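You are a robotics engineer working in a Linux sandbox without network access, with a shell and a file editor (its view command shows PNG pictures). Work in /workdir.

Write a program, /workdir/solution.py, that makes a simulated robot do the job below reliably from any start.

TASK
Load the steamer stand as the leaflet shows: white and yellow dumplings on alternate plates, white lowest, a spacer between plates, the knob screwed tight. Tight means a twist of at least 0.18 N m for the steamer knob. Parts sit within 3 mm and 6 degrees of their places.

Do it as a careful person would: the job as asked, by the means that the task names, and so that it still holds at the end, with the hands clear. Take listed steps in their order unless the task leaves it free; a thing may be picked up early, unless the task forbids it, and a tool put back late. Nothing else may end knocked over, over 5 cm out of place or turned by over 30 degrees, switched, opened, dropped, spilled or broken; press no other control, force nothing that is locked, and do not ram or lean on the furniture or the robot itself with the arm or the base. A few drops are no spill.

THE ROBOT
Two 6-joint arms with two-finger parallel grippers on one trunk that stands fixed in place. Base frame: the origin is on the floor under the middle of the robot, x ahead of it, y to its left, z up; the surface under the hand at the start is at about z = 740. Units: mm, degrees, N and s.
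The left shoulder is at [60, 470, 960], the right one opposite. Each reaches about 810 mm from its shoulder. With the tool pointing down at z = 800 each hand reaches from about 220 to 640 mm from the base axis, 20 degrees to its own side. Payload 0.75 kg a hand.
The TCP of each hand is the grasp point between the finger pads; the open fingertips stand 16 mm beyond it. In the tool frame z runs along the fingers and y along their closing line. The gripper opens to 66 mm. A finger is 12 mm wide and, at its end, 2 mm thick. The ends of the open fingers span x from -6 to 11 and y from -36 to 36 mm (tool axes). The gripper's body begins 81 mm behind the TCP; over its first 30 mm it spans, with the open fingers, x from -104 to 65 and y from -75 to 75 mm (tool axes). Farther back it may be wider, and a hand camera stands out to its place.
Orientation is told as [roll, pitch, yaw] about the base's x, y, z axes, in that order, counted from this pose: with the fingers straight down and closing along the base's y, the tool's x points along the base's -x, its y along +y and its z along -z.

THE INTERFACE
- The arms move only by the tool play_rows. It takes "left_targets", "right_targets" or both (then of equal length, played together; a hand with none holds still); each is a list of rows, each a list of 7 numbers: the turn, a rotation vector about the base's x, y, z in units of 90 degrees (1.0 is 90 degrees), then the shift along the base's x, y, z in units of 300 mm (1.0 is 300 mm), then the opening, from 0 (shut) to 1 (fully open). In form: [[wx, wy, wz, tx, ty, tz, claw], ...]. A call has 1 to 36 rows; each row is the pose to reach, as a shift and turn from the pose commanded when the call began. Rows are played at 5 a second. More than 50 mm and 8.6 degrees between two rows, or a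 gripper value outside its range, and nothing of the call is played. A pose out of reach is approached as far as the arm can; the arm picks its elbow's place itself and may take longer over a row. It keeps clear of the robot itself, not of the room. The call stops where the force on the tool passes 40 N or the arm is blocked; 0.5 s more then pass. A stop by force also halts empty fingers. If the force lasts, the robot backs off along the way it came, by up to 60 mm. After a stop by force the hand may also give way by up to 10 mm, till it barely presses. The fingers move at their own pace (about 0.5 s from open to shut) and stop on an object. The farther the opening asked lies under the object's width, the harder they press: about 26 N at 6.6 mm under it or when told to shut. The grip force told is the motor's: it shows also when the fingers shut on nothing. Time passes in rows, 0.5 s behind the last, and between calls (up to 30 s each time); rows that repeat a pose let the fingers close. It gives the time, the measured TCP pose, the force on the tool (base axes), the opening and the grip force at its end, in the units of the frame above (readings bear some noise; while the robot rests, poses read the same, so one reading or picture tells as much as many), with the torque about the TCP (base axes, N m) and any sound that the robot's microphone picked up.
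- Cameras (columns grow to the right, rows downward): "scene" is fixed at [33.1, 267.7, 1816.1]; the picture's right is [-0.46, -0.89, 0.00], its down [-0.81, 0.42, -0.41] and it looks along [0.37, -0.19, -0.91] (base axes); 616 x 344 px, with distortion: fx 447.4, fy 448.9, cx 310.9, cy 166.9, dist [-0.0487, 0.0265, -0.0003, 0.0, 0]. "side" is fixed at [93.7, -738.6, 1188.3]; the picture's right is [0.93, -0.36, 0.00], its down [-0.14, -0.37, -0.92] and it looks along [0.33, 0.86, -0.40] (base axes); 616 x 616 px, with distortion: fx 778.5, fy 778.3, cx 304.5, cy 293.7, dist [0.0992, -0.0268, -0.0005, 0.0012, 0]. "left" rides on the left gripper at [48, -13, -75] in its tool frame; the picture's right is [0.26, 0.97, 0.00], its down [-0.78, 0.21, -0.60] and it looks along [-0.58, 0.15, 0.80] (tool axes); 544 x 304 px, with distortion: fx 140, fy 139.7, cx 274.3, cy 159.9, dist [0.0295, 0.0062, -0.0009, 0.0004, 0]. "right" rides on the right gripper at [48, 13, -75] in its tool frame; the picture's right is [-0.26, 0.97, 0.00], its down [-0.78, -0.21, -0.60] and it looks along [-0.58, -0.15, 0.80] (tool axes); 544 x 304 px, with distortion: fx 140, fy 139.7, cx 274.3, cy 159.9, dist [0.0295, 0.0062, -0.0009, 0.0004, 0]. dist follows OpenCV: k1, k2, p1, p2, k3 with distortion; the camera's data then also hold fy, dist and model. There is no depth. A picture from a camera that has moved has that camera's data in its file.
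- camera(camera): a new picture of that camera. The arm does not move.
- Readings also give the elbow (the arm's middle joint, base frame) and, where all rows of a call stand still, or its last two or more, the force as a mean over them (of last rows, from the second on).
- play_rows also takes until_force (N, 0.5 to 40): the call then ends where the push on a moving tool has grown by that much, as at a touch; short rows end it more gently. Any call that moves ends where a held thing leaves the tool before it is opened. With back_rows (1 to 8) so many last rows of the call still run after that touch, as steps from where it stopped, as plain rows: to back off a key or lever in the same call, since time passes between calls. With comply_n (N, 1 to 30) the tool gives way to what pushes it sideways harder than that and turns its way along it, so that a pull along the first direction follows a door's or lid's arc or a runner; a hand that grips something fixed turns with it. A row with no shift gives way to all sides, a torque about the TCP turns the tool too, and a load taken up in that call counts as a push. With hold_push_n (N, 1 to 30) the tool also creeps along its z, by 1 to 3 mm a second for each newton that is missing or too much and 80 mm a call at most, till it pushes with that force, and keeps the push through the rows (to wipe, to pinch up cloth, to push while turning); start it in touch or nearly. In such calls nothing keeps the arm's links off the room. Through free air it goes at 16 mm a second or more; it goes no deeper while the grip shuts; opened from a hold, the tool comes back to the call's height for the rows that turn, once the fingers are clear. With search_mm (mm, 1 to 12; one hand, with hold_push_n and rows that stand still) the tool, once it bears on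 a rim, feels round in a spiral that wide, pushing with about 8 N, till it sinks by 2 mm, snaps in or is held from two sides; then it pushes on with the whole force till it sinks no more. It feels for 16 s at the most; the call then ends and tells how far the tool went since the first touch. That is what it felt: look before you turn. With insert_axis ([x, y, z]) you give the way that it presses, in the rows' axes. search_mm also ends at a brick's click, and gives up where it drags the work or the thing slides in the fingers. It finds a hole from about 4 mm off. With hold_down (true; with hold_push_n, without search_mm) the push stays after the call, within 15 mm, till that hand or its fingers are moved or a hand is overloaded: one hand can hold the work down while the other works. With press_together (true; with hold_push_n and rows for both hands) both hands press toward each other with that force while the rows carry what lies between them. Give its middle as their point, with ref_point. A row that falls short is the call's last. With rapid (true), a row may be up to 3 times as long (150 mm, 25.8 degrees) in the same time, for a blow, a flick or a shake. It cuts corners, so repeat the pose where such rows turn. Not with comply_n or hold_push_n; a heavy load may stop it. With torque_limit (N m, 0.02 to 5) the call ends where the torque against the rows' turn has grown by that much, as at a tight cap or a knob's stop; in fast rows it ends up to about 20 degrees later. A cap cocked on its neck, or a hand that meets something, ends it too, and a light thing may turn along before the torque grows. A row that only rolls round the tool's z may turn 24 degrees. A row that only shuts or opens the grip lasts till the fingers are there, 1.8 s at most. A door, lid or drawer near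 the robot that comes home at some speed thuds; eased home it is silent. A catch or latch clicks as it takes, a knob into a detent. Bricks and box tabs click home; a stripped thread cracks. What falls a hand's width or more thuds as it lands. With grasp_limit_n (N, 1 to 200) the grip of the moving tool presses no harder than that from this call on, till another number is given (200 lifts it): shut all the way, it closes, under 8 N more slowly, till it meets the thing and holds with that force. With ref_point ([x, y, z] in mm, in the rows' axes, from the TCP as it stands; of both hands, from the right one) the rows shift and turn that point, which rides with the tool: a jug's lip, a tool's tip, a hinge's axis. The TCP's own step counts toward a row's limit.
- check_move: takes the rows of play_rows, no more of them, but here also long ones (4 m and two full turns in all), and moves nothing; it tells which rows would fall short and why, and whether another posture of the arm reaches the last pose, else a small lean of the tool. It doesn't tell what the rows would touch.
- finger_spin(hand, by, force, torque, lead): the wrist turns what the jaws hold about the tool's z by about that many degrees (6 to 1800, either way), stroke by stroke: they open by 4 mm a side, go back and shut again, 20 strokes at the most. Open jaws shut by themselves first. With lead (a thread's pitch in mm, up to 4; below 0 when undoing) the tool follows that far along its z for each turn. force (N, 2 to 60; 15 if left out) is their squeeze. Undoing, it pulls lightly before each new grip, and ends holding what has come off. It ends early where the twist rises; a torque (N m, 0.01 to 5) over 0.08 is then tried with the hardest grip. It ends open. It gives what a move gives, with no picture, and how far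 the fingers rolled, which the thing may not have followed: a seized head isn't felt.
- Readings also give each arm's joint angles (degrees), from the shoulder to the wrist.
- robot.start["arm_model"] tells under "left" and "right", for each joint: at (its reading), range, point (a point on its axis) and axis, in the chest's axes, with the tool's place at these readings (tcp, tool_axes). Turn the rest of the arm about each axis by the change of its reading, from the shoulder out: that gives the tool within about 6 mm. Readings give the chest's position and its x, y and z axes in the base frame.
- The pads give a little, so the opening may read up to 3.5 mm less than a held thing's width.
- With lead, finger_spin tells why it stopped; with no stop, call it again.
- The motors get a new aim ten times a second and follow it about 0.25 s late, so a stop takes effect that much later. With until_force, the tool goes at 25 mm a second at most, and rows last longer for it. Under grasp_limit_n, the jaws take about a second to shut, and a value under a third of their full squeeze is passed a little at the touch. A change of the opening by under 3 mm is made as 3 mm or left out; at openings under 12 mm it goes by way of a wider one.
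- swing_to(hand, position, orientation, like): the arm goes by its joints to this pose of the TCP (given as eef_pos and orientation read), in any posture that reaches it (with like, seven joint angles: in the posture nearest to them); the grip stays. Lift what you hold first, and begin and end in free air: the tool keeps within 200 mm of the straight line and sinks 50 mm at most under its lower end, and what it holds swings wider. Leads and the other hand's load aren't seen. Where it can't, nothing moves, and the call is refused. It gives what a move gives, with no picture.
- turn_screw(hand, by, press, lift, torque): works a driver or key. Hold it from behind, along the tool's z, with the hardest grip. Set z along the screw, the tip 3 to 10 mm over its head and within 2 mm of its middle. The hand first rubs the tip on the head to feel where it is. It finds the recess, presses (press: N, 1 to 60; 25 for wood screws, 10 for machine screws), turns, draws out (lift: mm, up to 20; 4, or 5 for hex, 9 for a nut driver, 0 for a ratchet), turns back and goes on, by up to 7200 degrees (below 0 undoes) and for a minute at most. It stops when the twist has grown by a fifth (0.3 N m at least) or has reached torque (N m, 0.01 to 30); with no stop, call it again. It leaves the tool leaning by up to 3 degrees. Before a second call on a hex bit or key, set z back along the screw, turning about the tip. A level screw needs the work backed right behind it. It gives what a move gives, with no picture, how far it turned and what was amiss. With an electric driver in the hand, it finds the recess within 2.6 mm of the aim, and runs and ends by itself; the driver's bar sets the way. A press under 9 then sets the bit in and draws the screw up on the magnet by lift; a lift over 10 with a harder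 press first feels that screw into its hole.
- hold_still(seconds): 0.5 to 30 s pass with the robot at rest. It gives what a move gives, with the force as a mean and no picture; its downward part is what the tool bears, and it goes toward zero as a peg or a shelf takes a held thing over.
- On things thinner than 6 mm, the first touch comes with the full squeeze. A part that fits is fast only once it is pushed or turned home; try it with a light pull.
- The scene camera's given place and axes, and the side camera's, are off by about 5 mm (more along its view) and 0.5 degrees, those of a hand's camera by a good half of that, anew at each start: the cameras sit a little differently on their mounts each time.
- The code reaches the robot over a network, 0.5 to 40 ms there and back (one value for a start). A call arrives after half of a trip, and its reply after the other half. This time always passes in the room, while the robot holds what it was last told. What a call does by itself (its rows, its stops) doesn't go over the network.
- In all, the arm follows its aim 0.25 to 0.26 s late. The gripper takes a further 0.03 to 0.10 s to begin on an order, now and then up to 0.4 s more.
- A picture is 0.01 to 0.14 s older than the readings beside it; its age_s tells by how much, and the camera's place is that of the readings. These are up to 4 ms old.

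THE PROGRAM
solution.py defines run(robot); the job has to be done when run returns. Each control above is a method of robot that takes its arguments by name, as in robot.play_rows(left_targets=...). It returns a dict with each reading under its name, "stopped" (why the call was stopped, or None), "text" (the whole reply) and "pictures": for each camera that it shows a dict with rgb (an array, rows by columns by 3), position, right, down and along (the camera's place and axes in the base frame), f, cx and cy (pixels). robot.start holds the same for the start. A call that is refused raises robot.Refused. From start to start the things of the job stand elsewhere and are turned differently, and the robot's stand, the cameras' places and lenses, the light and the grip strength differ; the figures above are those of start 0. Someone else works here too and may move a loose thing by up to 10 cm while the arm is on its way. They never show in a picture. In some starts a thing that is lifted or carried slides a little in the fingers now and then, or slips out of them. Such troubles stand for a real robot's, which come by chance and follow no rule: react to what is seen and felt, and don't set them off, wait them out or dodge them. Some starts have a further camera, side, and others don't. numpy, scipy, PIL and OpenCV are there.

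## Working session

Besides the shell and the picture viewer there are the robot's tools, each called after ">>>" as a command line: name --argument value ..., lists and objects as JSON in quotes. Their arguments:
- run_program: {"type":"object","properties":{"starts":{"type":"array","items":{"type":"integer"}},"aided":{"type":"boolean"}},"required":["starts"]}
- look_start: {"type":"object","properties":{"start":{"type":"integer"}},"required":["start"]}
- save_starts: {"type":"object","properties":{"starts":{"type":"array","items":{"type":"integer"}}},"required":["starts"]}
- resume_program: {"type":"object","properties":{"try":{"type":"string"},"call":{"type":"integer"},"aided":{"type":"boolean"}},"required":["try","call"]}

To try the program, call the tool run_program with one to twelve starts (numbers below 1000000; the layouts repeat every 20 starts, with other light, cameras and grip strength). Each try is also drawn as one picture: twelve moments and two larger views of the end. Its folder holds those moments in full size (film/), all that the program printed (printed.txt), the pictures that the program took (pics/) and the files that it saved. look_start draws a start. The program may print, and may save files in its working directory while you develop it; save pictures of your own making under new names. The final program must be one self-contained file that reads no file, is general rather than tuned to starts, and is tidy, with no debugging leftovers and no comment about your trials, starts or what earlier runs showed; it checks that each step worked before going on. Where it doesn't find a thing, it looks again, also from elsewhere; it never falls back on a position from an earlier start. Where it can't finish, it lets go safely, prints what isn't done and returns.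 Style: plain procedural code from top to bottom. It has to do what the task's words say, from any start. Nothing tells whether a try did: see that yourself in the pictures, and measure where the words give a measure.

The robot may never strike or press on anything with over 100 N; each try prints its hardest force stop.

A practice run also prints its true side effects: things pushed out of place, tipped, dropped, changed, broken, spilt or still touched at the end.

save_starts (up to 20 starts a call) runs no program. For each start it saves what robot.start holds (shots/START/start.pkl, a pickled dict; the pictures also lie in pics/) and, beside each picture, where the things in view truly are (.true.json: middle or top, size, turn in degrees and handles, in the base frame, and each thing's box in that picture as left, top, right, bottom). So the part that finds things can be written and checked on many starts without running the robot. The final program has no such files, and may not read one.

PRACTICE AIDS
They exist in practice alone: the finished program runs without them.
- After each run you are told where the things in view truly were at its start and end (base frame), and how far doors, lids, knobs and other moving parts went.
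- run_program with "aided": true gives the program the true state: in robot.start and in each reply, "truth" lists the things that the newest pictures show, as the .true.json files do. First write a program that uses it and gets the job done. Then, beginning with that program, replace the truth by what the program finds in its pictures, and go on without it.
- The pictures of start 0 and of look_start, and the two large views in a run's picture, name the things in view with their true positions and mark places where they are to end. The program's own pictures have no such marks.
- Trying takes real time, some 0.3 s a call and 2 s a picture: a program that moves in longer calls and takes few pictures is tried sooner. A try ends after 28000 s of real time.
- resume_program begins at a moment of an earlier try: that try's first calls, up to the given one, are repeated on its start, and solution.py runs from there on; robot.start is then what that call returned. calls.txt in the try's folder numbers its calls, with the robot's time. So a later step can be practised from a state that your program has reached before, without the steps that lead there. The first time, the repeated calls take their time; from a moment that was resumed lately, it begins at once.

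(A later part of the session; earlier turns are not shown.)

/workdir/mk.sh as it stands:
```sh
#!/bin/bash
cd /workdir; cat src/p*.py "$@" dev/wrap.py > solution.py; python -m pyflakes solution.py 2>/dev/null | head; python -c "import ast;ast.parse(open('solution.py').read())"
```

```bash
cd /workdir && cat src/p5*.py src/p6*.py
```

```text
# ---------------------------------------------------------------- planning

def shell(low, high):
    """Points on the faces of a box."""
    ticks = [np.linspace(a, b, int((b - a) / 9) + 2) for a, b in zip(low, high)]
    points = np.stack(np.meshgrid(*ticks), -1).reshape(-1, 3)
    return points[((points == low) | (points == high)).any(1)]


def gripper_points(hand, *openings):
    """Points on a gripper in its tool frame, with the fingers at each of these openings."""
    body = np.concatenate([shell(*box) for box in GRIPPER_BOXES]) * [1, SIDE[hand], 1]
    fingers = [np.linspace(corners[:-1], corners[1:], 5).reshape(-1, 3)
               for opening in openings for corners in finger_corners(opening)]
    return np.concatenate([body] + fingers)


def part_points(part):
    """Points on a part, in its own frame."""
    profile = PROFILE.get(part["kind"], [(60, 5), (PLATE_RADIUS, PLATE_FLAT), (9, 0)])
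    return np.concatenate([ring(height * UP, radius + 1, 8 + int(radius / 2))[:, 0] for radius, height in profile])


def obstacles(but=None):
    """What the hands keep clear of, as upright cylinders: x, y, radius and top."""
    solids = [(0, 0, WIDE, TABLE), *BODY]
    solids += [(WIDE, 0, WIDE - STATE["far"] - 0.3 * height, TABLE + height) for height in (40, 100, 200, 330)]
    for part in STATE["parts"]:
        if part is but:
            continue
        if lean(part["pose"]) > 20:
            solids.append((*middle(part)[:2], RADIUS[part["kind"]] + 9, middle(part)[2] + RADIUS[part["kind"]]))
        else:
            profile = PROFILE.get(part["kind"], [(PLATE_RADIUS, WELL_FLOOR + 4), (9, PLATE_TOP)])
            solids += [(*part["pose"][:2, 3], radius, part["pose"][2, 3] + top) for radius, top in profile]
    return np.array(solids)


def crowding(poses, points, solids, extra=0.0):
    """From 0 (clear) to 1 (touching), how near these tool points come to the solids at each pose."""
    wanted = np.clip(3 - 0.07 * points[:, 2], 2, 9) + extra
    worst = []
    for pose in poses:
        places = apply(pose, points)
        near = solids[(length(solids[:, :2] - pose[:2, 3]) < solids[:, 2] + 230)
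                      & (solids[:, 3] > places[:, 2].min() - wanted.max())]
        low = places[:, 2] < near[near[:, 3] < 1000, 3].max(initial=0) + wanted
        low[::7] = True
        beside = np.maximum(length(places[low, None, :2] - near[:, :2]) - near[:, 2], 0)
        above = np.maximum(places[low, None, 2] - near[:, 3], 0)
        worst.append(1 - (np.hypot(beside, above) / wanted[low, None]).min(initial=1))
    return np.array(worst)


def travel(hand, pose, opening=0.0):
    """Go up, across by the joints and down to a pose, no higher than it takes to keep clear of everything."""
    arm = STATE[hand]
    points = gripper_points(hand, *np.linspace(arm["width"], opening, 3))
    if arm["holds"]:
        points = np.vstack([points, apply(arm["grip"], part_points(arm["holds"]))])
    ends = np.array([tool_pose(hand), pose])
    solids = obstacles(arm["holds"])
    routes = []
    for level in np.arange(ends[:, 2, 3].min(), max(ends[:, 2, 3].max() + 1, TABLE + 340), 20):
        rises = np.maximum(level - ends[:, 2, 3], 0)
        stops = np.clip(joints_for(hand, shifted(ends, np.outer(rises, UP))), JOINT_LOW, JOINT_HIGH)
        stops[0, 5] = arm["joints"][5] + wrapped(stops[0, 5] - arm["joints"][5])
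        nearness = crowding(tool_pose(hand, np.linspace(*stops, 40)), points, solids, 12).max()
        routes.append((nearness + 0.001 * level, rises, stops))
        if nearness < 0.1:
            break
    _, rises, stops = min(routes, key=lambda route: route[0])
    pace = 32 if arm["holds"] else 44
    if rises[0] > 5:
        glide(hand, tool_pose(hand, stops[0]), pace)
    arm["opening"] = opening
    follow(hand, [arm["expected"], stops[1]], pace)
    if rises[1] > 5:
        glide(hand, pose, pace)


def park(hand):
    """Leave the middle of the table to the other hand, and keep it in view."""
    if abs(STATE[hand]["joints"] - PARKED).max() > 5:
        travel(hand, tool_pose(hand, PARKED), FULL_OPENING)


def overlook(hand, spot, turned=0, tilt=30, height=230):
    """A picture from above a spot, or from as near to there as the hand gets."""
    park(OTHER[hand])
    shifts = grid(400, 20).reshape(-1, 3)
    places = np.r_[spot[:2], TABLE + height] + np.vstack([shifts + rise * UP for rise in (0, 40, 80)])
    places = places[np.argsort(length(places - np.r_[spot[:2], TABLE + height]))]
    poses = frame(places, attitude(bearing(places - shoulder(hand)) + SIDE[hand] * turned, tilt))
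    points, solids = gripper_points(hand, FULL_OPENING), obstacles()
    for pose in poses[joint_margin(joints_for(hand, poses)) > 4]:
        if crowding([pose], points, solids, 15)[0] < 0.05:
            travel(hand, pose, FULL_OPENING)
            break
    return look(hand)


def grasps(part, tilts):
    """Tool poses for taking a part. The jaws close level and, unless it is round, across its axis."""
    kind, pose, spot = part["kind"], part["pose"], middle(part)
    if kind in SOFT or abs(pose[2, 2]) > 0.94:
        headings, tips = YAWS, max(spot[2] + TIP_HEIGHT[kind] - MIDDLE[kind], TABLE + 4)
    else:
        headings, tips = np.array([0, 180]), spot[2] + 4 - RADIUS[kind]
    headings = headings + bearing(pose[:3, 2]) * (lean(pose) > 20)
    axes = attitude(headings[:, None], tilts).reshape(-1, 3, 3)
    places = spot - axes @ [0 if kind == "knob" else 2, 0, 9]
    places[:, 2] = tips - (axes @ finger_corners(0)[0, 0].T)[:, 2].min(1)
    return frame(places, axes)


def strain(hand, poses, rise, load):
    """What it costs a hand to come down on these poses from this height; infinite out of reach."""
    low, high = [joints_for(hand, shifted(poses, height * UP)) for height in (0, rise)]
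    margin = np.minimum(joint_margin(low), joint_margin(high))
    swerve = abs(low[..., 5] - high[..., 5]) / 60
    stretch = np.maximum(90 - np.minimum(low[..., 2], high[..., 2]), 0) / 40
    cost = np.exp(-abs(margin) / 8) + swerve + (1 + load) * stretch ** 2
    return np.where((margin > 0) & (swerve < 1), cost, np.inf), low[..., 5]


def headroom(part):
    """How far above its grasp a hand is clear of a part, and of the rod if the part is on the stand."""
    on_stand = part["placed"] and part["kind"] not in SOFT or part["kind"] == "stand"
    return TABLE + ROD_TOP + 25 - part["pose"][2, 3] - TIP_HEIGHT[part["kind"]] if on_stand else HOVER


def plan(part, picks, goals, rise, hands=HANDS):
    """The best way to bring a part to one of its goals: hand, tool pose at the pick, goal and cost."""
    places = goals @ np.linalg.inv(part["pose"]) @ picks[:, None]
    solids, load = obstacles(part), WEIGHT.get(part["kind"], 0.0)
    best = (None, None, None, np.inf)
    for hand in hands:
        held = bool(STATE[hand]["holds"])
        pick_cost, pick_roll = strain(hand, picks[:, None], headroom(part), load)
        place_cost, place_roll = strain(hand, places, rise, load)
        # The camera measures best what lies straight below it.
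        slant = 1 + picks[:, None, 2, :3] @ CAMERA_SIGHT
        costs = (0 if held else pick_cost) + place_cost + 2 * slant
        costs += abs(pick_roll - place_roll) / 400 + abs(pick_roll - STATE[hand]["joints"][5]) / 2000
        costs[(abs(places[..., 2, 1]) > (0.3 if held else 0.1)) | (places[..., 2, 2] > -0.4)] = np.inf
        points = gripper_points(hand, GAPE[part["kind"]], GRIP_WIDTH[part["kind"]])
        crowded = {}
        for i, j in zip(*np.unravel_index(np.argsort(costs, None), costs.shape)):
            cost = costs[i, j]
            if cost >= best[3]:
                break
            for pose in [shifted(places[i, j], 5 * UP)] if held else [picks[i], places[i, j]]:
                key = (pose + 0.0012).round(2).tobytes()
                if key not in crowded and cost < best[3]:
                    # The robot keeps clear of its own body by its readings.
                    read = forward(hand, joints_for(hand, pose))
                    crowded[key] = max(crowding([pose], points, solids)[0], crowding([read], points, BODY)[0])
                cost += 4 * crowded[key] if crowded.get(key, 1) < (0.8 if held else 0.5) else np.inf
            if cost < best[3]:
                best = (hand, picks[i], goals[j], cost)
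    return best


# -------------------------------------------------- calibration and survey

def sighting(view, part):
    """Where a view shows a part and how surely, both in the camera's own frame."""
    large = part["kind"] in FLAT
    found = fit([view], part["kind"], part["pose"], [8, 8, 12, 3 * large, 3 * large, 8 * (part["kind"] == "plate")])
    information = found["information"] * np.outer(*[[1, 1, 1, large, large, large]] * 2)
    noise = np.diag([0.3, 0.3, 0.5, 0.7, 0.7, 100]) ** 2
    sight = part["pose"][:3, 3] - view["pose"][:3, 3]
    noise[:3, :3] += np.outer(sight, sight) * (0.003 if large else 0.05) ** 2
    information = np.linalg.solve(np.eye(6) + information @ noise, information)
    axes = np.kron(np.eye(2), view["pose"][:3, :3])
    return np.linalg.inv(view["pose"]) @ found["pose"], axes.T @ information @ axes


def calibrate(views, marks):
    """Find the errors of both arms at which all sightings of each mark agree on one place."""
    values = np.concatenate([STATE[hand]["errors"] for hand in HANDS] + [mark["pose"][:2, 3] for mark in marks])
    prior = np.r_[np.tile(ERROR_SPREAD, 2) ** -2, np.zeros(2 * len(marks))]
    for scale in (100, 30, 10, 5, 3, 3):
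        normal, pull = np.diag(prior + 1e-4), prior * values
        for view in views:
            errors = values[18 * HANDS.index(view["hand"]):][:18]
            view["trials"] = np.linalg.inv([camera_pose(view, errors + 0.01 * e) for e in np.eye(19, 18)])
        for k, mark in enumerate(marks):
            place = np.r_[values[36 + 2 * k:][:2], mark["pose"][2, 3], 1]
            for view, seen, information in mark["sightings"]:
                misses = np.c_[view["trials"][:, :3] @ place - seen[:3, 3],
                               np.degrees(np.cross(seen[:3, 2], view["trials"][:, :3, 2]))]
                slopes = np.zeros((6, len(values)))
                slopes[:, 18 * HANDS.index(view["hand"]):][:, :18] = (misses[:18] - misses[18]).T / 0.01
                slopes[:3, 36 + 2 * k:][:, :2] = view["trials"][18, :3, :2]
                weighted = slopes.T @ information / (1 + misses[18] @ information @ misses[18] / scale ** 2)
                normal += weighted @ slopes
                pull += weighted @ misses[18]
        values = values - np.linalg.solve(normal, pull)
    for k, hand in enumerate(HANDS):
        STATE[hand]["errors"] = values[18 * k:][:18]
    for k, mark in enumerate(marks):
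        mark["pose"][:2, 3] = values[36 + 2 * k:][:2]
    for view in views:
        view["pose"] = camera_pose(view, STATE[view["hand"]]["errors"])


def landmarks(views, kinds, gate):
    """Parts of these kinds that several views show, each with its sightings."""
    marks = []
    for view in views:
        for kind in kinds:
            for part in detect(view, kind):
                if part["score"] < (0.6 if kind in GOLDEN else 0.4):
                    continue
                same = [mark for mark in marks if mark["kind"] == kind and apart(mark["pose"], part["pose"]) < gate]
                if not same:
                    marks.append(dict(part, sightings=[]))
                (same or marks)[-1]["sightings"].append((view, *sighting(view, part)))
    return [mark for mark in marks if len(mark["sightings"]) > 1]


def sweep(ahead=0):
    return [overlook(hand, (x + ahead, SIDE[hand] * y), turned, tilt)
            for hand in HANDS for x, y, turned, tilt in SWEEP]


def nearer_hand(spot):
    return min(HANDS, key=lambda hand: from_shoulder(hand, spot))


def survey():
    """Calibrate both arms, first from high up and then close to the parts, and find every part."""
    STATE["parts"] = []
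    views = sweep()
    calibrate(views, landmarks(views, FLAT, 60))
    marks = landmarks(views, (*FLAT, "yellow"), 20)
    calibrate(views, marks)
    for kind in (*FLAT, "yellow"):
        find(views, kind)
        require(known(kind), f"no {NAME[kind]} is in sight")
    STATE["far"] = max(part["pose"][0, 3] for part in STATE["parts"]) + 60
    stand = middle(deck())
    close = []
    for kind in ("yellow", "plate"):
        centre = np.mean([middle(part) for part in known(kind)], axis=0)
        hand = nearer_hand(centre)
        close += [overlook(hand, stand, 340, 35, 215), overlook(hand, centre, 340, 30, 150),
                  overlook(hand, centre - [50, 0, 0], 180, 0, 130), overlook(hand, centre - [90, 0, 0], 40, 30, 120),
                  overlook(hand, stand - [150, 0, 0], 90, 10, 210)]
    views = close + views
    for part in STATE["parts"]:
        part["sightings"] = []
        for view in views:
            if shown(view, part) > 0.5:
                clear = uncovered(view, part)
                found = best_fit([clear], part["kind"], [part["pose"]], 3)
                if found["score"] > 0.45:
                    part["sightings"].append((view, *sighting(clear, found)))
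    calibrate(views, STATE["parts"])
    print(*[STATE[h]["errors"].round(1) for h in HANDS], sep="\n")  # DEBUG
    for kind in COUNT:
        for chosen in (close, views):
            if missing(kind):
                find(chosen, kind)
        require(not missing(kind), f"a {NAME[kind]} is not in sight")
    STATE["far"] = max(part["pose"][0, 3] for part in STATE["parts"]) + 60
    places = np.float32([middle(part)[:2] for part in known(*SOFT)])
    centre, size, angle = cv2.minAreaRect(places)
    STATE["tray"] = cv2.boxPoints((centre, np.add(size, 2 * TRAY_MARGIN), angle))
    rims = [ring(middle(part), RADIUS[part["kind"]], 16)[:, 0, :2] for part in STATE["parts"]]
    corners = np.vstack(rims + [STATE["tray"]])
    front = [(corners[:, 0].min(), y) for y in (-150, 150)]
    STATE["table"] = cv2.convexHull(np.float32(np.vstack([corners, front])))


def review(views, spot):
    """Bring what is known about the parts up to date with these views, above all round this spot."""
    for kind in filter(missing, ("plate", "spacer", "knob") * len(known("stand"))):
        seats = next_seat(kind, np.arange(0, 120, 5) if kind == "plate" else [0])
        chosen = best_views(views, {"kind": kind, "pose": seats[0]})
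        found = chosen and best_fit(chosen, kind, seats, 3)
        print("  on the rod?", kind, found and found["score"])  # DEBUG
        if found and found["score"] > 0.45:
            STATE["parts"].append({"kind": kind, "pose": found["pose"], "placed": True})
    if known("stand") and best_views(views, deck()) and not locate(deck(), best_views(views, deck())):
        follow_stand(views)
    filling = [part for part in on_deck() if part["kind"] in SOFT and part["placed"]]
    for part in loose("plate", *RESTING_LEANS) + filling:
        chosen = length(middle(part) - spot) < 150 and best_views(views, part)
        if chosen and len(chosen) > 1 and not locate(part, chosen):
            forget(part)
    for part in filling:
        part["placed"] = any(in_well(part, well, 2.2) for well in well_centres())
    for kind in filter(missing, COUNT):
        find(views, kind)
    for kind in filter(missing, COUNT if known("stand") else ()):
        find(views, kind, strayed=True)


def follow_stand(views):
    """Find the stand again after it has been shifted."""
    top = deck()
    found = [part for view in views for part in detect(view, top["kind"], top["pose"][2, 3])
             if apart(part["pose"], top["pose"]) < 130]
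    require(found, "the stand is not in sight")
    pose = max(found, key=lambda part: part["score"])["pose"]
    yaw = bearing(top["pose"][:3, 0])
    yaw += wrapped(bearing(pose[:3, 0]) - yaw, 2 * STAGGER)
    shift_stand(frame(pose[:3, 3], about(2, yaw)), placed(*COUNT) + on_deck())


def search(spot):
    """Look round a spot from several sides, other ones each time, and over the whole table if something stays missing."""
    hand = nearer_hand(spot)
    STATE["searches"] += 1
    centre = spot + 25 * toward(137.5 * STATE["searches"])
    views = [overlook(OTHER[hand], centre, 330, 30, 215)]
    for x, y, turned, tilt in ((-30, -70, 330, 30), (0, 70, 270, 25), (-60, 0, 180, 0)):
        views.append(overlook(hand, centre + [x, SIDE[hand] * y, 0], turned, tilt, 150))
    review(views, spot)
    if any(map(missing, COUNT)):
        review(views + sweep(STATE["far"] - FIRST_REACH - 60), spot)
```

```bash
cd /workdir && cat src/p7*.py src/p8*.py
```

```text
# ---------------------------------------------------------- handling parts

def gauge(hand, view):
    """Measure how the held part sits in the fingers."""
    arm = STATE[hand]
    kind, grip = arm["holds"]["kind"], arm["grip"]
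    local = dict(view, pose=np.linalg.inv(tool_pose(hand, view["joints"])) @ view["pose"])
    shifts = grid(9, 1.5).reshape(-1, 3)[:, [0, 2, 1]]
    angles = (0, -5, 5, -10, 10) if kind == "plate" else (0,)
    poses = [frame([0, 0, 0], about(1, pitch)) @ grip @ frame([0, 0, 0], about(2, yaw))
             for pitch in angles for yaw in angles]
    scores = np.array([match(local, kind, pose, shifts) for pose in poses]) - 0.02 * length(shifts)
    i, j = np.unravel_index(scores.argmax(), scores.shape)
    spread = [3, 3, 3, 4, 4, 4] if kind == "plate" else [2, 1, 2, 0.5, 0.5 if kind in SOFT else 3, 0.5]
    fits = [fit([local], kind, guess, spread, (4, 3, 2, 1.5)) for guess in (grip, shifted(poses[i], shifts[j]))]
    found = fits[int(fits[1]["share"] > fits[0]["share"] + 0.1)]
    print("  gauge", len(LOG) - 1, found["pose"][:3, 3] - grip[:3, 3], turn_vector(found["pose"][:3, :3] @ grip[:3, :3].T), "share %.2f %.2f" % (fits[0]["share"], fits[1]["share"]), "width", arm["width"])  # DEBUG
    if found["share"] > 0.4:
        arm["grip"] = found["pose"]
    arm["holds"]["pose"] = tool_pose(hand) @ arm["grip"]


def seize(part, goals, rise, tilts=TILTS, hands=HANDS):
    """Shut a hand on a part so that it can be brought to one of these goals. Gives that hand."""
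    kind = part["kind"]
    STATE["busy"] = part
    for _ in range(3):
        hand, grasp = plan(part, grasps(part, tilts), goals, rise, hands)[:2]
        require(hand, f"no hand gets at the {NAME[kind]}")
        print("== take", kind, len(LOG), hand, "head %.0f tilt %.0f" % (bearing(np.cross(UP, grasp[:3, 1])), np.degrees(np.arcsin(grasp[2, 0]))))  # DEBUG
        arm, before = STATE[hand], part["pose"]
        park(OTHER[hand])
        travel(hand, shifted(grasp, headroom(part) * UP), GAPE[kind])
        confirm(part, [look(hand)])
        grasp = part["pose"] @ np.linalg.inv(before) @ grasp
        if apart(before, part["pose"]) < 5:
            break
    descend(hand, grasp, (22, 8, 0))
    set_opening(hand, 0, 3, grasp_limit_n=SQUEEZE.get(kind, 200))
    print("  width", arm["width"])  # DEBUG
    require(0.72 < arm["width"] / GRIP_WIDTH[kind] < 1.15, f"the fingers missed the {NAME[kind]}")
    grip = np.linalg.inv(tool_pose(hand)) @ part["pose"]
    grip[1, 3] -= apply(grip, MIDDLE[kind] * UP)[1]
    arm.update(holds=part, grip=grip)
    return hand


def take(part, goals, rise, tilts=TILTS, hands=HANDS):
    hand = seize(part, goals, rise, tilts, hands)
    part["placed"] = False
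    STATE[hand]["load"] = WEIGHT.get(part["kind"], 0.0)
    glide(hand, shifted(tool_pose(hand), HOVER * UP))
    gauge(hand, look(hand))
    return hand


def holding_at(hand, goal):
    """The tool pose at which the held part has this pose."""
    return goal @ np.linalg.inv(STATE[hand]["grip"])


def carry(hand, goals, rise):
    """Bring the held part over the best of its goals. Gives that goal and the view from there."""
    part = STATE[hand]["holds"]
    goal = plan(part, tool_pose(hand)[None], goals, rise, [hand])[2]
    require(goal is not None, f"the {NAME[part['kind']]} sits too badly in the fingers")
    travel(hand, shifted(holding_at(hand, goal), rise * UP))
    view = look(hand)
    gauge(hand, view)
    return goal, view


def let_go(hand, goal):
    arm = STATE[hand]
    part = arm["holds"]
    part["pose"] = goal
    arm.update(holds=None, load=0.0)
    set_opening(hand, GAPE[part["kind"]] - 7 * (part["kind"] in SOFT), 3)
    glide(hand, shifted(tool_pose(hand), max(headroom(part), HOVER) * UP), 25)


def set_down(hand, goals):
    """Bring the held part onto the best of its goals, let it go and see where it has come to rest."""
    arm, before = STATE[hand], deck()["pose"]
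    part = arm["holds"]
    goal, view = carry(hand, goals, HOVER)
    on_stand = apart(goal, before) < PLATE_RADIUS
    if on_stand:
        confirm(deck(), [view])
        goal = deck()["pose"] @ np.linalg.inv(before) @ goal
    place = holding_at(hand, goal)
    descend(hand, place, (20, 6), 0.9)
    arm["load"] = 0.0
    miss = glide(hand, place, 4, free=False)
    print("  set down", miss)  # DEBUG
    let_go(hand, goal)
    view = look(hand)
    if on_stand:
        confirm(deck(), [view])
    confirm(part, [view])


def free_spots(part, keep_clear=()):
    """Places on the bare table with room round this part, the nearest first."""
    spots = (np.r_[middle(part)[:2], TABLE] + grid(400, 10)).reshape(-1, 3)
    radius = RADIUS[part["kind"]]
    room = np.minimum(-inside(STATE["tray"], spots), inside(STATE["table"], spots)) - radius + 15
    for other in [*STATE["parts"], *keep_clear]:
        if other is not part:
            extent = PLATE_RADIUS + 20 if other["kind"] == "stand" else RADIUS[other["kind"]]
            room = np.minimum(room, length((spots - middle(other))[:, :2]) - radius - extent)
    farther = np.max([from_shoulder(hand, spots) for hand in HANDS], axis=0)
    costs = length(spots - middle(part)) + 12 * np.maximum(35 - room, 0) + 2 * np.maximum(farther - 640, 0)
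    return spots[room > 15][np.argsort(costs[room > 15])]


def inside(polygon, spots):
    return np.array([cv2.pointPolygonTest(polygon, (float(x), float(y)), True) for x, y, _ in spots])


def move(part, spots, axes):
    """Put a part down, with one of these sets of axes, at the first spot to which a hand can bring it."""
    for spot in spots[:120:15]:
        goals = resting(part["kind"], spot, axes)
        if plan(part, grasps(part, ANY_TILTS), goals, HOVER)[0]:
            set_down(take(part, goals, HOVER, ANY_TILTS), goals)
            return True
    return False


def stand_up(part, keep_clear=()):
    """Set a small part upright on a free spot, laying it down in between where one grip won't do."""
    STATE["busy"] = part
    for _ in range(5):
        spots, axes = free_spots(part, keep_clear), part["pose"][:3, :3]
        heading = bearing(axes[:, 2])
        righted = about(2, YAWS) @ turn(min(lean(axes), 90) * toward(heading - 90)) @ axes
        handy = about(2, bearing(shoulder(nearer_hand(spots[0])) - spots[0]) - heading + np.arange(-40, 41, 20))
        moved = any(move(part, spots, goal) for goal in (righted, handy @ axes, about(2, YAWS) @ axes))
        require(moved, f"no hand gets at the {NAME[part['kind']]}")
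        if lean(part["pose"]) < 20:
            return
    raise RuntimeError(f"the {NAME[part['kind']]} could not be set upright")


def hand_over(part, goals, rise, tilts, hands):
    """Bring a part to where a hand that gets at its goals can take it: into an empty well or onto the table."""
    there = dict(part, pose=goals[0])
    hand = plan(there, grasps(there, tilts), goals[:1], rise, hands)[0]
    require(hand, f"no hand gets at the place for the {NAME[part['kind']]}")
    wells = [well_seats(well)[0, :3, 3] for well in well_centres()
             if part["kind"] in SOFT and not any(in_well(other, well, 30) for other in on_deck())]
    spots = [spot for spot in free_spots(part) if from_shoulder(hand, spot) < UPRIGHT_REACH + 35]
    for spot in sorted(wells, key=lambda spot: length(spot - middle(part))) + spots[:120:15]:
        there = dict(part, pose=frame(spot))
        if plan(there, grasps(there, tilts), goals, rise, hands)[0] and move(part, [spot], about(2, YAWS)):
            return


def ready(kind, goals, rise, tilts=TILTS, hands=HANDS):
    """A loose part of this kind near the goals, upright and where it can be taken."""
    parts = sorted(loose(kind), key=lambda part: apart(part["pose"], goals[0]))
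    require(parts, f"no {NAME[kind]} is in sight")
    costs = []
    for part in parts[:3]:
        if lean(part["pose"]) > 20:
            stand_up(part)
        costs.append(plan(part, grasps(part, tilts), goals, rise, hands)[3])
        if costs[-1] < 1.5 or apart(part["pose"], deck()["pose"]) < PLATE_RADIUS:
            break
    if min(costs) == np.inf:
        hand_over(parts[0], goals, rise, tilts, hands)
    return parts[np.argmin(costs)]


def feel_round(radius, count):
    """Level offsets to try one after the other: none at first, then ever wider ones."""
    return radius * np.linspace(0, 1, count)[:, None] ** 0.5 * toward(137.5 * np.arange(count))


def sinks(hand, pose):
    """Lower the tool gently to this pose. Tells whether it got there."""
    miss = glide(hand, pose, 4, free=False)
    print("  in", len(LOG) - 1, miss)  # DEBUG
    return miss[2] < 4


def enter(hand, mouth):
    """Ease the held part over the rod's thin end and then over the shoulder below that."""
    if not sinks(hand, shifted(mouth, -7 * UP)):
        return False
    for aside in feel_round(1.5, 5):
        if aside.any():
            glide(hand, shifted(mouth, aside - 4 * UP), 4, free=False)
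        if sinks(hand, shifted(mouth, aside - 16 * UP)):
            return True
    return False


def thread(hand, goal, watch):
    """Lower the held part over the rod to its seat, feeling round for the rod if need be."""
    part = STATE[hand]["holds"]
    entry = TABLE + ROD_TOP - goal[2, 3]
    for aside in feel_round(3.5, 12):
        mouth = holding_at(hand, shifted(goal, aside + entry * UP))
        descend(hand, mouth, (12, 5), 0.8)
        watch_stand(watch)
        if enter(hand, mouth):
            break
        glide(hand, shifted(mouth, 16 * UP))
        gauge(hand, look(hand))
    else:
        raise RuntimeError(f"the {part['kind']} does not go onto the rod")
    watch_stand(watch)
    place = holding_at(hand, goal)
    for height in np.linspace(entry - 16, 5, int(entry / 50) + 2)[1:] if entry > 25 else ():
        require(glide(hand, shifted(place, height * UP), 10)[2] < 6, f"the {part['kind']} jams on the rod")
    require(sinks(hand, place), f"the {part['kind']} does not reach its seat")
    part["placed"] = True
    let_go(hand, goal)


def inspect(hand):
    """A picture with the fingers out of the way, in which the stand is measured."""
    if STATE[hand]["width"] < FULL_OPENING - 3:
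        set_opening(hand, FULL_OPENING)
    view = look(hand)
    confirm(deck(), [view])
    return view


# ----------------------------------------------------------------- the job

def tray_hand():
    return nearer_hand(STATE["tray"].mean(0))


def reach_excess(spots):
    """By how much the stand would be too far there for both hands to load it and one to turn the knob."""
    reaches = [from_shoulder(hand, spots) for hand in HANDS]
    return np.maximum(np.min(reaches, 0) - UPRIGHT_REACH, np.max(reaches, 0) - LEANING_REACH)


def stand_spot():
    """The nearest place within reach to which the stand can be drawn in a straight line."""
    start = np.r_[middle(deck())[:2], TABLE]
    spots = start + grid(250, 5).reshape(-1, 3)
    excess = [reach_excess(spots), RADIUS["stand"] - inside(STATE["table"], spots)]
    for places, radius in ((spots, PLATE_RADIUS + 8), ((spots + start) / 2, RADIUS["stand"])):
        excess.append(radius + inside(STATE["tray"], places))
        excess += [radius + PLATE_RADIUS + 7 - apart(frame(places), plate["pose"]) for plate in loose("plate")]
    costs = length(spots - start) + 30 * np.maximum(excess, 0).sum(0)
    costs += 2 * np.maximum(from_shoulder(tray_hand(), spots) - UPRIGHT_REACH - 15, 0)
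    for part in loose(*STAND_ROOM):
        costs += 60 * (apart(frame(spots), part["pose"]) < STAND_ROOM[part["kind"]])
    return spots[costs.argmin()]


def draw_stand_near():
    """Clear the small parts out of the stand's way and slide it over the table."""
    top = deck()
    shift = (stand_spot() - middle(top)) * [1, 1, 0]
    print("stand shift", shift, middle(top))  # DEBUG
    way = [{"kind": "stand", "pose": shifted(top["pose"], share * shift)} for share in (1, 0.7, 0.4)]
    for part in loose(*STAND_ROOM):
        gaps = [apart(part["pose"], stop["pose"]) for stop in way]
        if gaps[0] < STAND_ROOM[part["kind"]] or min(gaps) < RADIUS["stand"] + 28 or lean(part["pose"]) > 20:
            stand_up(part, way)
    if length(shift) > 12:
        goal = way[0]["pose"]
        hand = seize(top, goal[None], headroom(top), TILTS[-1:], [nearer_hand(goal[:3, 3])])
        glide(hand, holding_at(hand, goal), 8, free=False)
        shift_stand(goal, on_deck())
        let_go(hand, goal)
        inspect(hand)


def plate_yaws(level):
    """The ways in which a plate may be turned. No well is to lie right behind the rod for the hand that fills it."""
    if not placed("plate"):
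        return bearing(middle(deck()) - shoulder(tray_hand())) + STAGGER * (np.arange(6) + 0.5)
    return bearing(placed("plate")[0]["pose"][:3, 0]) + STAGGER * (level + np.array([0, 2, 4]))


def stagger_error(plate):
    """By how much the top plate has to turn to stand crosswise to the one below it."""
    return wrapped(plate_yaws(len(placed("plate")) - 1)[0] - bearing(plate["pose"][:3, 0]), 2 * STAGGER)


def square_plate(tolerance):
    """Turn the top plate by its hub until its wells lie between those of the plate below."""
    plate = deck()
    for _ in range(3):
        if abs(stagger_error(plate)) < tolerance:
            return
        print("stagger", stagger_error(plate))  # DEBUG
        hand = seize(plate, plate["pose"][None], headroom(plate))
        goal = nudged(plate["pose"], np.eye(6)[5] * stagger_error(plate))
        glide(hand, holding_at(hand, goal), 4, free=False)
        let_go(hand, goal)
        inspect(hand)
    require(abs(stagger_error(plate)) < 3.5, "the plate does not stay turned as it should")


def put_on_rod(kind, yaws):
    """A held part hides the stand, so its hand measures that beforehand and the other keeps watch."""
    goals = next_seat(kind, yaws)
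    rise = TABLE + ROD_TOP + 18 - goals[0, 2, 3]
    part = ready(kind, goals, rise)
    hand, grasp, goal, _ = plan(part, grasps(part, TILTS), goals, rise)
    require(hand, f"no hand gets at the {kind}")
    park(OTHER[hand])
    travel(hand, shifted(goal @ np.linalg.inv(part["pose"]) @ grasp, rise * UP), FULL_OPENING)
    inspect(hand)
    goals, watch = next_seat(kind, yaws), look(OTHER[hand])
    take(part, goals, rise, hands=[hand])
    thread(hand, carry(hand, goals, rise)[0], watch)
    view = inspect(hand)
    print("  seen %s %.2f" % (kind, best_fit([view], kind, [part["pose"]], 2)["score"]))  # DEBUG


def add_dumpling(kind, well):
    for tolerance in (1.8, 1.8, 1.8, 2.2, 2.6):
        seated = [part for part in known(kind) if in_well(part, well, 8 if part["placed"] else tolerance)]
        if seated:
            seated[0]["placed"] = True
            return
        dumpling = ready(kind, well_seats(well), HOVER)
        set_down(take(dumpling, well_seats(well), HOVER), well_seats(well))
        print("  off by", (dumpling["pose"] - well_seats(well)[0])[:2, 3])  # DEBUG
    raise RuntimeError("the dumpling does not stay in the middle of its well")


def over_knob(hand, height):
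    """The upright tool pose on the rod's axis from which a stroke begins."""
    joints = joints_for(hand, frame(np.r_[deck()["pose"][:2, 3], TABLE + height], attitude(0, 0)))
    joints[5] = SIDE[hand] * STROKE_END
    return tool_pose(hand, joints)


def stroke_left(hand):
    return SIDE[hand] * STATE[hand]["joints"][5] + STROKE_END


def press(hand, force):
    """Bear down on what the hand grips, so that the stand stays flat and still."""
    STATE[hand]["load"] = -force
    glide(hand, shifted(tool_pose(hand, STATE[hand]["expected"]), (-0.5 if force else 0.5) * UP), free=False)


def plate_depth(hand):
    """How far below a hand's camera the top plate is seen to lie."""
    view = uncovered(look(hand), deck())
    found = fit([view], "plate", deck()["pose"], [3, 3, 6, 2, 2, 5], (5, 3, 2, 1.5))
    print("  depth", len(LOG) - 1, found["pose"][:3, 3], found["share"])  # DEBUG
    return view["pose"][2, 3] - found["pose"][2, 3]


def start_knob():
    """Set the knob on the rod and turn it until its thread holds against a light pull."""
    hand = nearer_hand(middle(deck()))
    arm, goals, upright = STATE[hand], next_seat("knob", YAWS), np.zeros(1)
    knob = ready("knob", goals, 18, upright, [hand])
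    take(knob, goals, 18, upright, [hand])
    for aside in feel_round(2.5, 6):
        travel(hand, over_knob(hand, KNOB_GRIP + 28))
        view = look(hand)
        gauge(hand, view)
        require(length(arm["grip"][:2, 3]) < 3.5 and lean(arm["grip"]) > 174, "the knob sits askew in the fingers")
        confirm(deck(), [view])
        place = over_knob(hand, KNOB_GRIP)
        place = shifted(place, (next_seat("knob", 0) - place @ arm["grip"])[:3, 3] + aside)
        descend(hand, place, (15, 8), 0.7)
        miss = glide(hand, shifted(place, -3 * UP), 3, free=False)
        print("  knob on", miss, arm["grip"][:3, 3])  # DEBUG
        press(hand, 4)
        print("  pressed", (tool_pose(hand) - place)[:3, 3])  # DEBUG
        knob["placed"] = True
        roll(hand, stroke_left(hand))
        confirm(deck(), [look(hand)])
        lowest, depth = tool_pose(hand), plate_depth(hand)
        print("  rolled", (tool_pose(hand) - place)[:3, 3])  # DEBUG
        arm["load"] = 0.0
        miss = glide(hand, shifted(lowest, 6 * UP), 4, free=False)
        print("  pull", miss)  # DEBUG
        knob["placed"] = plate_depth(hand) - depth < 2.5
        if knob["placed"]:
            glide(hand, lowest, 4, free=False)
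            knob["pose"], arm["holds"] = next_seat("knob", 0), None
            set_opening(hand, GAPE["knob"])
            return
        glide(hand, shifted(lowest, 25 * UP), 6)
    raise RuntimeError("the knob does not take the thread")


def grip_knob(hand):
    if apart(tool_pose(hand), deck()["pose"]) < 8 and lean(tool_pose(hand)) > 176:
        glide(hand, shifted(tool_pose(hand), 18 * UP))
        roll(hand, stroke_left(hand) - 2 * STROKE_END)
    else:
        park(OTHER[hand])
        travel(hand, over_knob(hand, KNOB_GRIP + 35), GAPE["knob"])
    confirm(deck(), [look(hand)])
    descend(hand, over_knob(hand, KNOB_GRIP), (8, 0), 0.8)
    set_opening(hand, 0, 2, grasp_limit_n=200)
    require(abs(STATE[hand]["width"] - GRIP_WIDTH["knob"]) < 4, "the fingers missed the knob")


def tighten_knob():
    """Screw the knob down stroke by stroke, in small steps once the twist rises.

    The twist counts from what the wrist and the free thread take by themselves.
    """
    hand = nearer_hand(middle(deck()))
    STATE["busy"] = deck()
    twist, tight = 0.0, False
    for _ in range(16):
        grip_knob(hand)
        press(hand, KNOB_PRESS)
        rising = [0.0]
        while not tight and stroke_left(hand) > 8 and len(rising) - np.argmax(rising) < 6:
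            step = 8 if twist > 0.08 else 24 if STATE["screwed"] > 1400 else 105
            step = min(step, stroke_left(hand))
            STATE["twists"].append(roll(hand, step))
            STATE["screwed"] += step
            twist = STATE["twists"][-1] - np.median(STATE["twists"][:15])
            print("  screwed %.0f %.2f %.2f" % (STATE["screwed"], STATE["twists"][-1], twist), tool_pose(hand)[:3, 3], LOG[-1][2][hand + "_contact_force"], STATE[hand]["width"])  # DEBUG
            if twist > 0.08:
                rising.append(twist)
            tight = twist > 1.45 * TIGHT or min(rising[-2:]) > 1.15 * TIGHT
        press(hand, 0)
        set_opening(hand, GAPE["knob"])
        if tight:
            return
    raise RuntimeError("the knob does not come tight")


def withdraw():
    """Put down whatever is held and bring both hands up clear of the work."""
    for hand in HANDS:
        arm = STATE[hand]
        part = arm["holds"]
        if part and part["placed"]:
            arm["holds"] = part = None
        arm["load"] = WEIGHT.get(part["kind"], 0.0) if part else 0.0
        if not part and arm["opening"] == 0:
            set_opening(hand, arm["width"] + 12)
        pose = tool_pose(hand)
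        heights = np.arange(TABLE + ROD_TOP + 60 - pose[2, 3], 0, -10)
        above = [pose for pose in shifted(pose, np.outer(heights, UP)) if joint_margin(joints_for(hand, pose)) > -3]
        if above:
            glide(hand, above[0])
        if part:
            axes = part["pose"][:3, :3] if lean(part["pose"]) > 20 else np.eye(3)
            for spot in free_spots(part)[:120:15]:
                goals = resting(part["kind"], spot, about(2, YAWS) @ axes)
                if plan(part, tool_pose(hand)[None], goals, HOVER, [hand])[0]:
                    set_down(hand, goals)
                    break


def load_steamer():
    """Do what is still to be done, in the leaflet's order."""
    for part in sorted(on_deck(), key=lambda part: -middle(part)[2]):
        if not part["placed"] and not (part["kind"] in SOFT and any(in_well(part, well, 9) for well in well_centres())):
            stand_up(part)
    if not placed("plate") or reach_excess(middle(deck())) > 25:
        draw_stand_near()
    for level in range(max(len(placed("plate")) - 1, 0), len(FILLINGS)):
        if len(placed("plate")) == level:
            put_on_rod("plate", plate_yaws(level))
        if len(placed(*SOFT)) == 3 * level:
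            square_plate(2.0)
        if len(placed("spacer")) == level < COUNT["spacer"]:
            put_on_rod("spacer", YAWS)
        for well in sorted(well_centres(), key=lambda well: -from_shoulder(tray_hand(), apply(deck()["pose"], well))):
            add_dumpling(FILLINGS[level], well)
        square_plate(2.5)
    if not placed("knob"):
        start_knob()
    tighten_knob()


def attempt(*steps):
    """Take these steps in turn. Tells whether all of them went well."""
    try:
        for step in steps:
            step()
    except (RuntimeError, STATE["robot"].Refused) as mishap:
        print(f"Mishap: {mishap}.")
        return False
    return True


def look_around():
    if "table" in STATE:
        search(middle(STATE["busy"]))
    else:
        survey()
    for kind in COUNT:
        require(not missing(kind), f"a {NAME[kind]} is not in sight")
    STATE["busy"] = deck()


def clear_hands():
    for hand in HANDS:
        park(hand)


def run(robot):
    begin(robot)
    setbacks, done = [], False
    while not done and setbacks.count(len(placed(*COUNT))) < ATTEMPTS:
        done = attempt(withdraw, look_around, load_steamer)
        setbacks.append(len(placed(*COUNT)))
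    for _ in range(3):
        if attempt(withdraw, clear_hands):
            break
    if done:
        print("The steamer is loaded and its knob is tight.")
    else:
        left = [f"{COUNT[kind] - len(placed(kind))} x {NAME[kind]}" for kind in COUNT if kind != "stand"]
        print("Not done: the knob is not tight. Still to go on the stand: " + ", ".join(left))
```

```bash
cd /workdir && ./mk.sh && wc solution.py && cat dev/off.py && cat dev/g4.py
```

```text
 1763 10347 82514 solution.py
"""offline helpers: load the sources, replay recorded pictures"""
import pickle, glob, numpy as np, cv2, types, json
np.set_printoptions(suppress=True,precision=2,linewidth=200)
for f in sorted(glob.glob('/workdir/src/p*.py')): exec(compile(open(f).read(),f,'exec'))
LOG=[]
def fake_init():
    STATE.clear()
    for h in HANDS: STATE[h]={'mounts':[],'holds':None,'errors':np.zeros(18)}
    STATE['parts']=[]; STATE['sightings']=[]; STATE['marks']=[]
def fake_look(r,cam):
    for h in HANDS:
        STATE[h]['joints']=inverse(h,frame(r[h+'_eef_pos'],Rotation.from_euler('xyz',r[h+'_orientation'],degrees=True).as_matrix()@about(1,180)))
        STATE[h]['width']=r[h+'_grip_width']
    STATE['robot']=types.SimpleNamespace(camera=lambda camera:r)
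    v=look(cam); v['raw']=r['pictures'][cam]['rgb']; return v
def overlay(v,items,centre=None,half=40,size=400,gamma=.8):
    if centre is None: centre=outline(*items[0],v)[1].mean(0)
    Z=size/2/half; M=np.array([[1/Z,0,centre[0]-half],[0,1/Z,centre[1]-half]])
    im=cv2.warpAffine(v['raw'],M,(size,size),flags=cv2.INTER_CUBIC|cv2.WARP_INVERSE_MAP); im=(255*(im/255.)**gamma).astype(np.uint8)
    fr=cv2.warpAffine(v['free'],M,(size,size),flags=cv2.INTER_LINEAR|cv2.WARP_INVERSE_MAP)
    im[fr<.5,2]=np.minimum(im[fr<.5,2].astype(int)+45,255)
    for k,p in items:
        for u in (outline(k,p,v)[1]-centre+half)*Z:
            if abs(u).max()<5000: cv2.circle(im,(int(round(u[0])),int(round(u[1]))),1,(255,0,0),-1)
    return im
def sheet(ims,n,name='v/a.png'):
    ims=list(ims)
    while len(ims)%n: ims.append(ims[0]*0)
    cv2.imwrite('/workdir/'+name,np.vstack([np.hstack(ims[i:i+n]) for i in range(0,len(ims),n)])[...,::-1])
def logviews(run,cams=('left','right')):
    L=pickle.load(open(sorted(glob.glob(f'/workdir/runs/{run}*/log.pkl'),key=len)[0],'rb')); fake_init(); last=L[0][2]; out=[]
    for i,(name,kw,r,st) in enumerate(L):
        if 'left_eef_pos' in r: last=r
        if name!='camera' or kw['camera'] not in cams: continue
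        [STATE[h].update(errors=st[h]['errors']) for h in HANDS]; v=fake_look({**last,**r},kw['camera']); v['call']=i; v['st']=st; v['truth']=r.get('truth'); out.append(v)
    return L,out
def label(im,t):
    im=im.copy(); cv2.putText(im,str(t),(3,14),0,.45,(255,255,0),1); return im
def surveyed(run):
    """views of a run's first survey, with the final calibration and state"""
    L,V=logviews(run); 
    k=next(i for i,v in enumerate(V) if i>=24); st=V[k]['st']
    if 'full' in st: STATE.update(st['full'])
    else: STATE['parts']=st['parts']; [STATE[h].update(errors=st[h]['errors']) for h in HANDS]
    for v in V[:24]: v['pose']=camera_pose(v,STATE[v['hand']]['errors'])
    return V[:24]
import sys,time
exec(open('dev/off.py').read())
run,a,b,kind=sys.argv[1],int(sys.argv[2]),int(sys.argv[3]),sys.argv[4]
L,V=logviews(run); V=[v for v in V if a<=v['call']<=b]; STATE.update(V[-1]['st']['full']); t=time.time()
review(V,middle(STATE["busy"])); print('t',time.time()-t)
near=sorted(known(kind),key=lambda p:apart(p['pose'],STATE['parts'][-1]['pose']))[:2]
for p in near: print(middle(p),lean(p['pose']),bearing(p['pose'][:3,2]),p['placed'])
sheet([label(overlay(v,[(kind,p['pose']) for p in near],None,30,330),v['call']) for v in V[:4]],4)
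```

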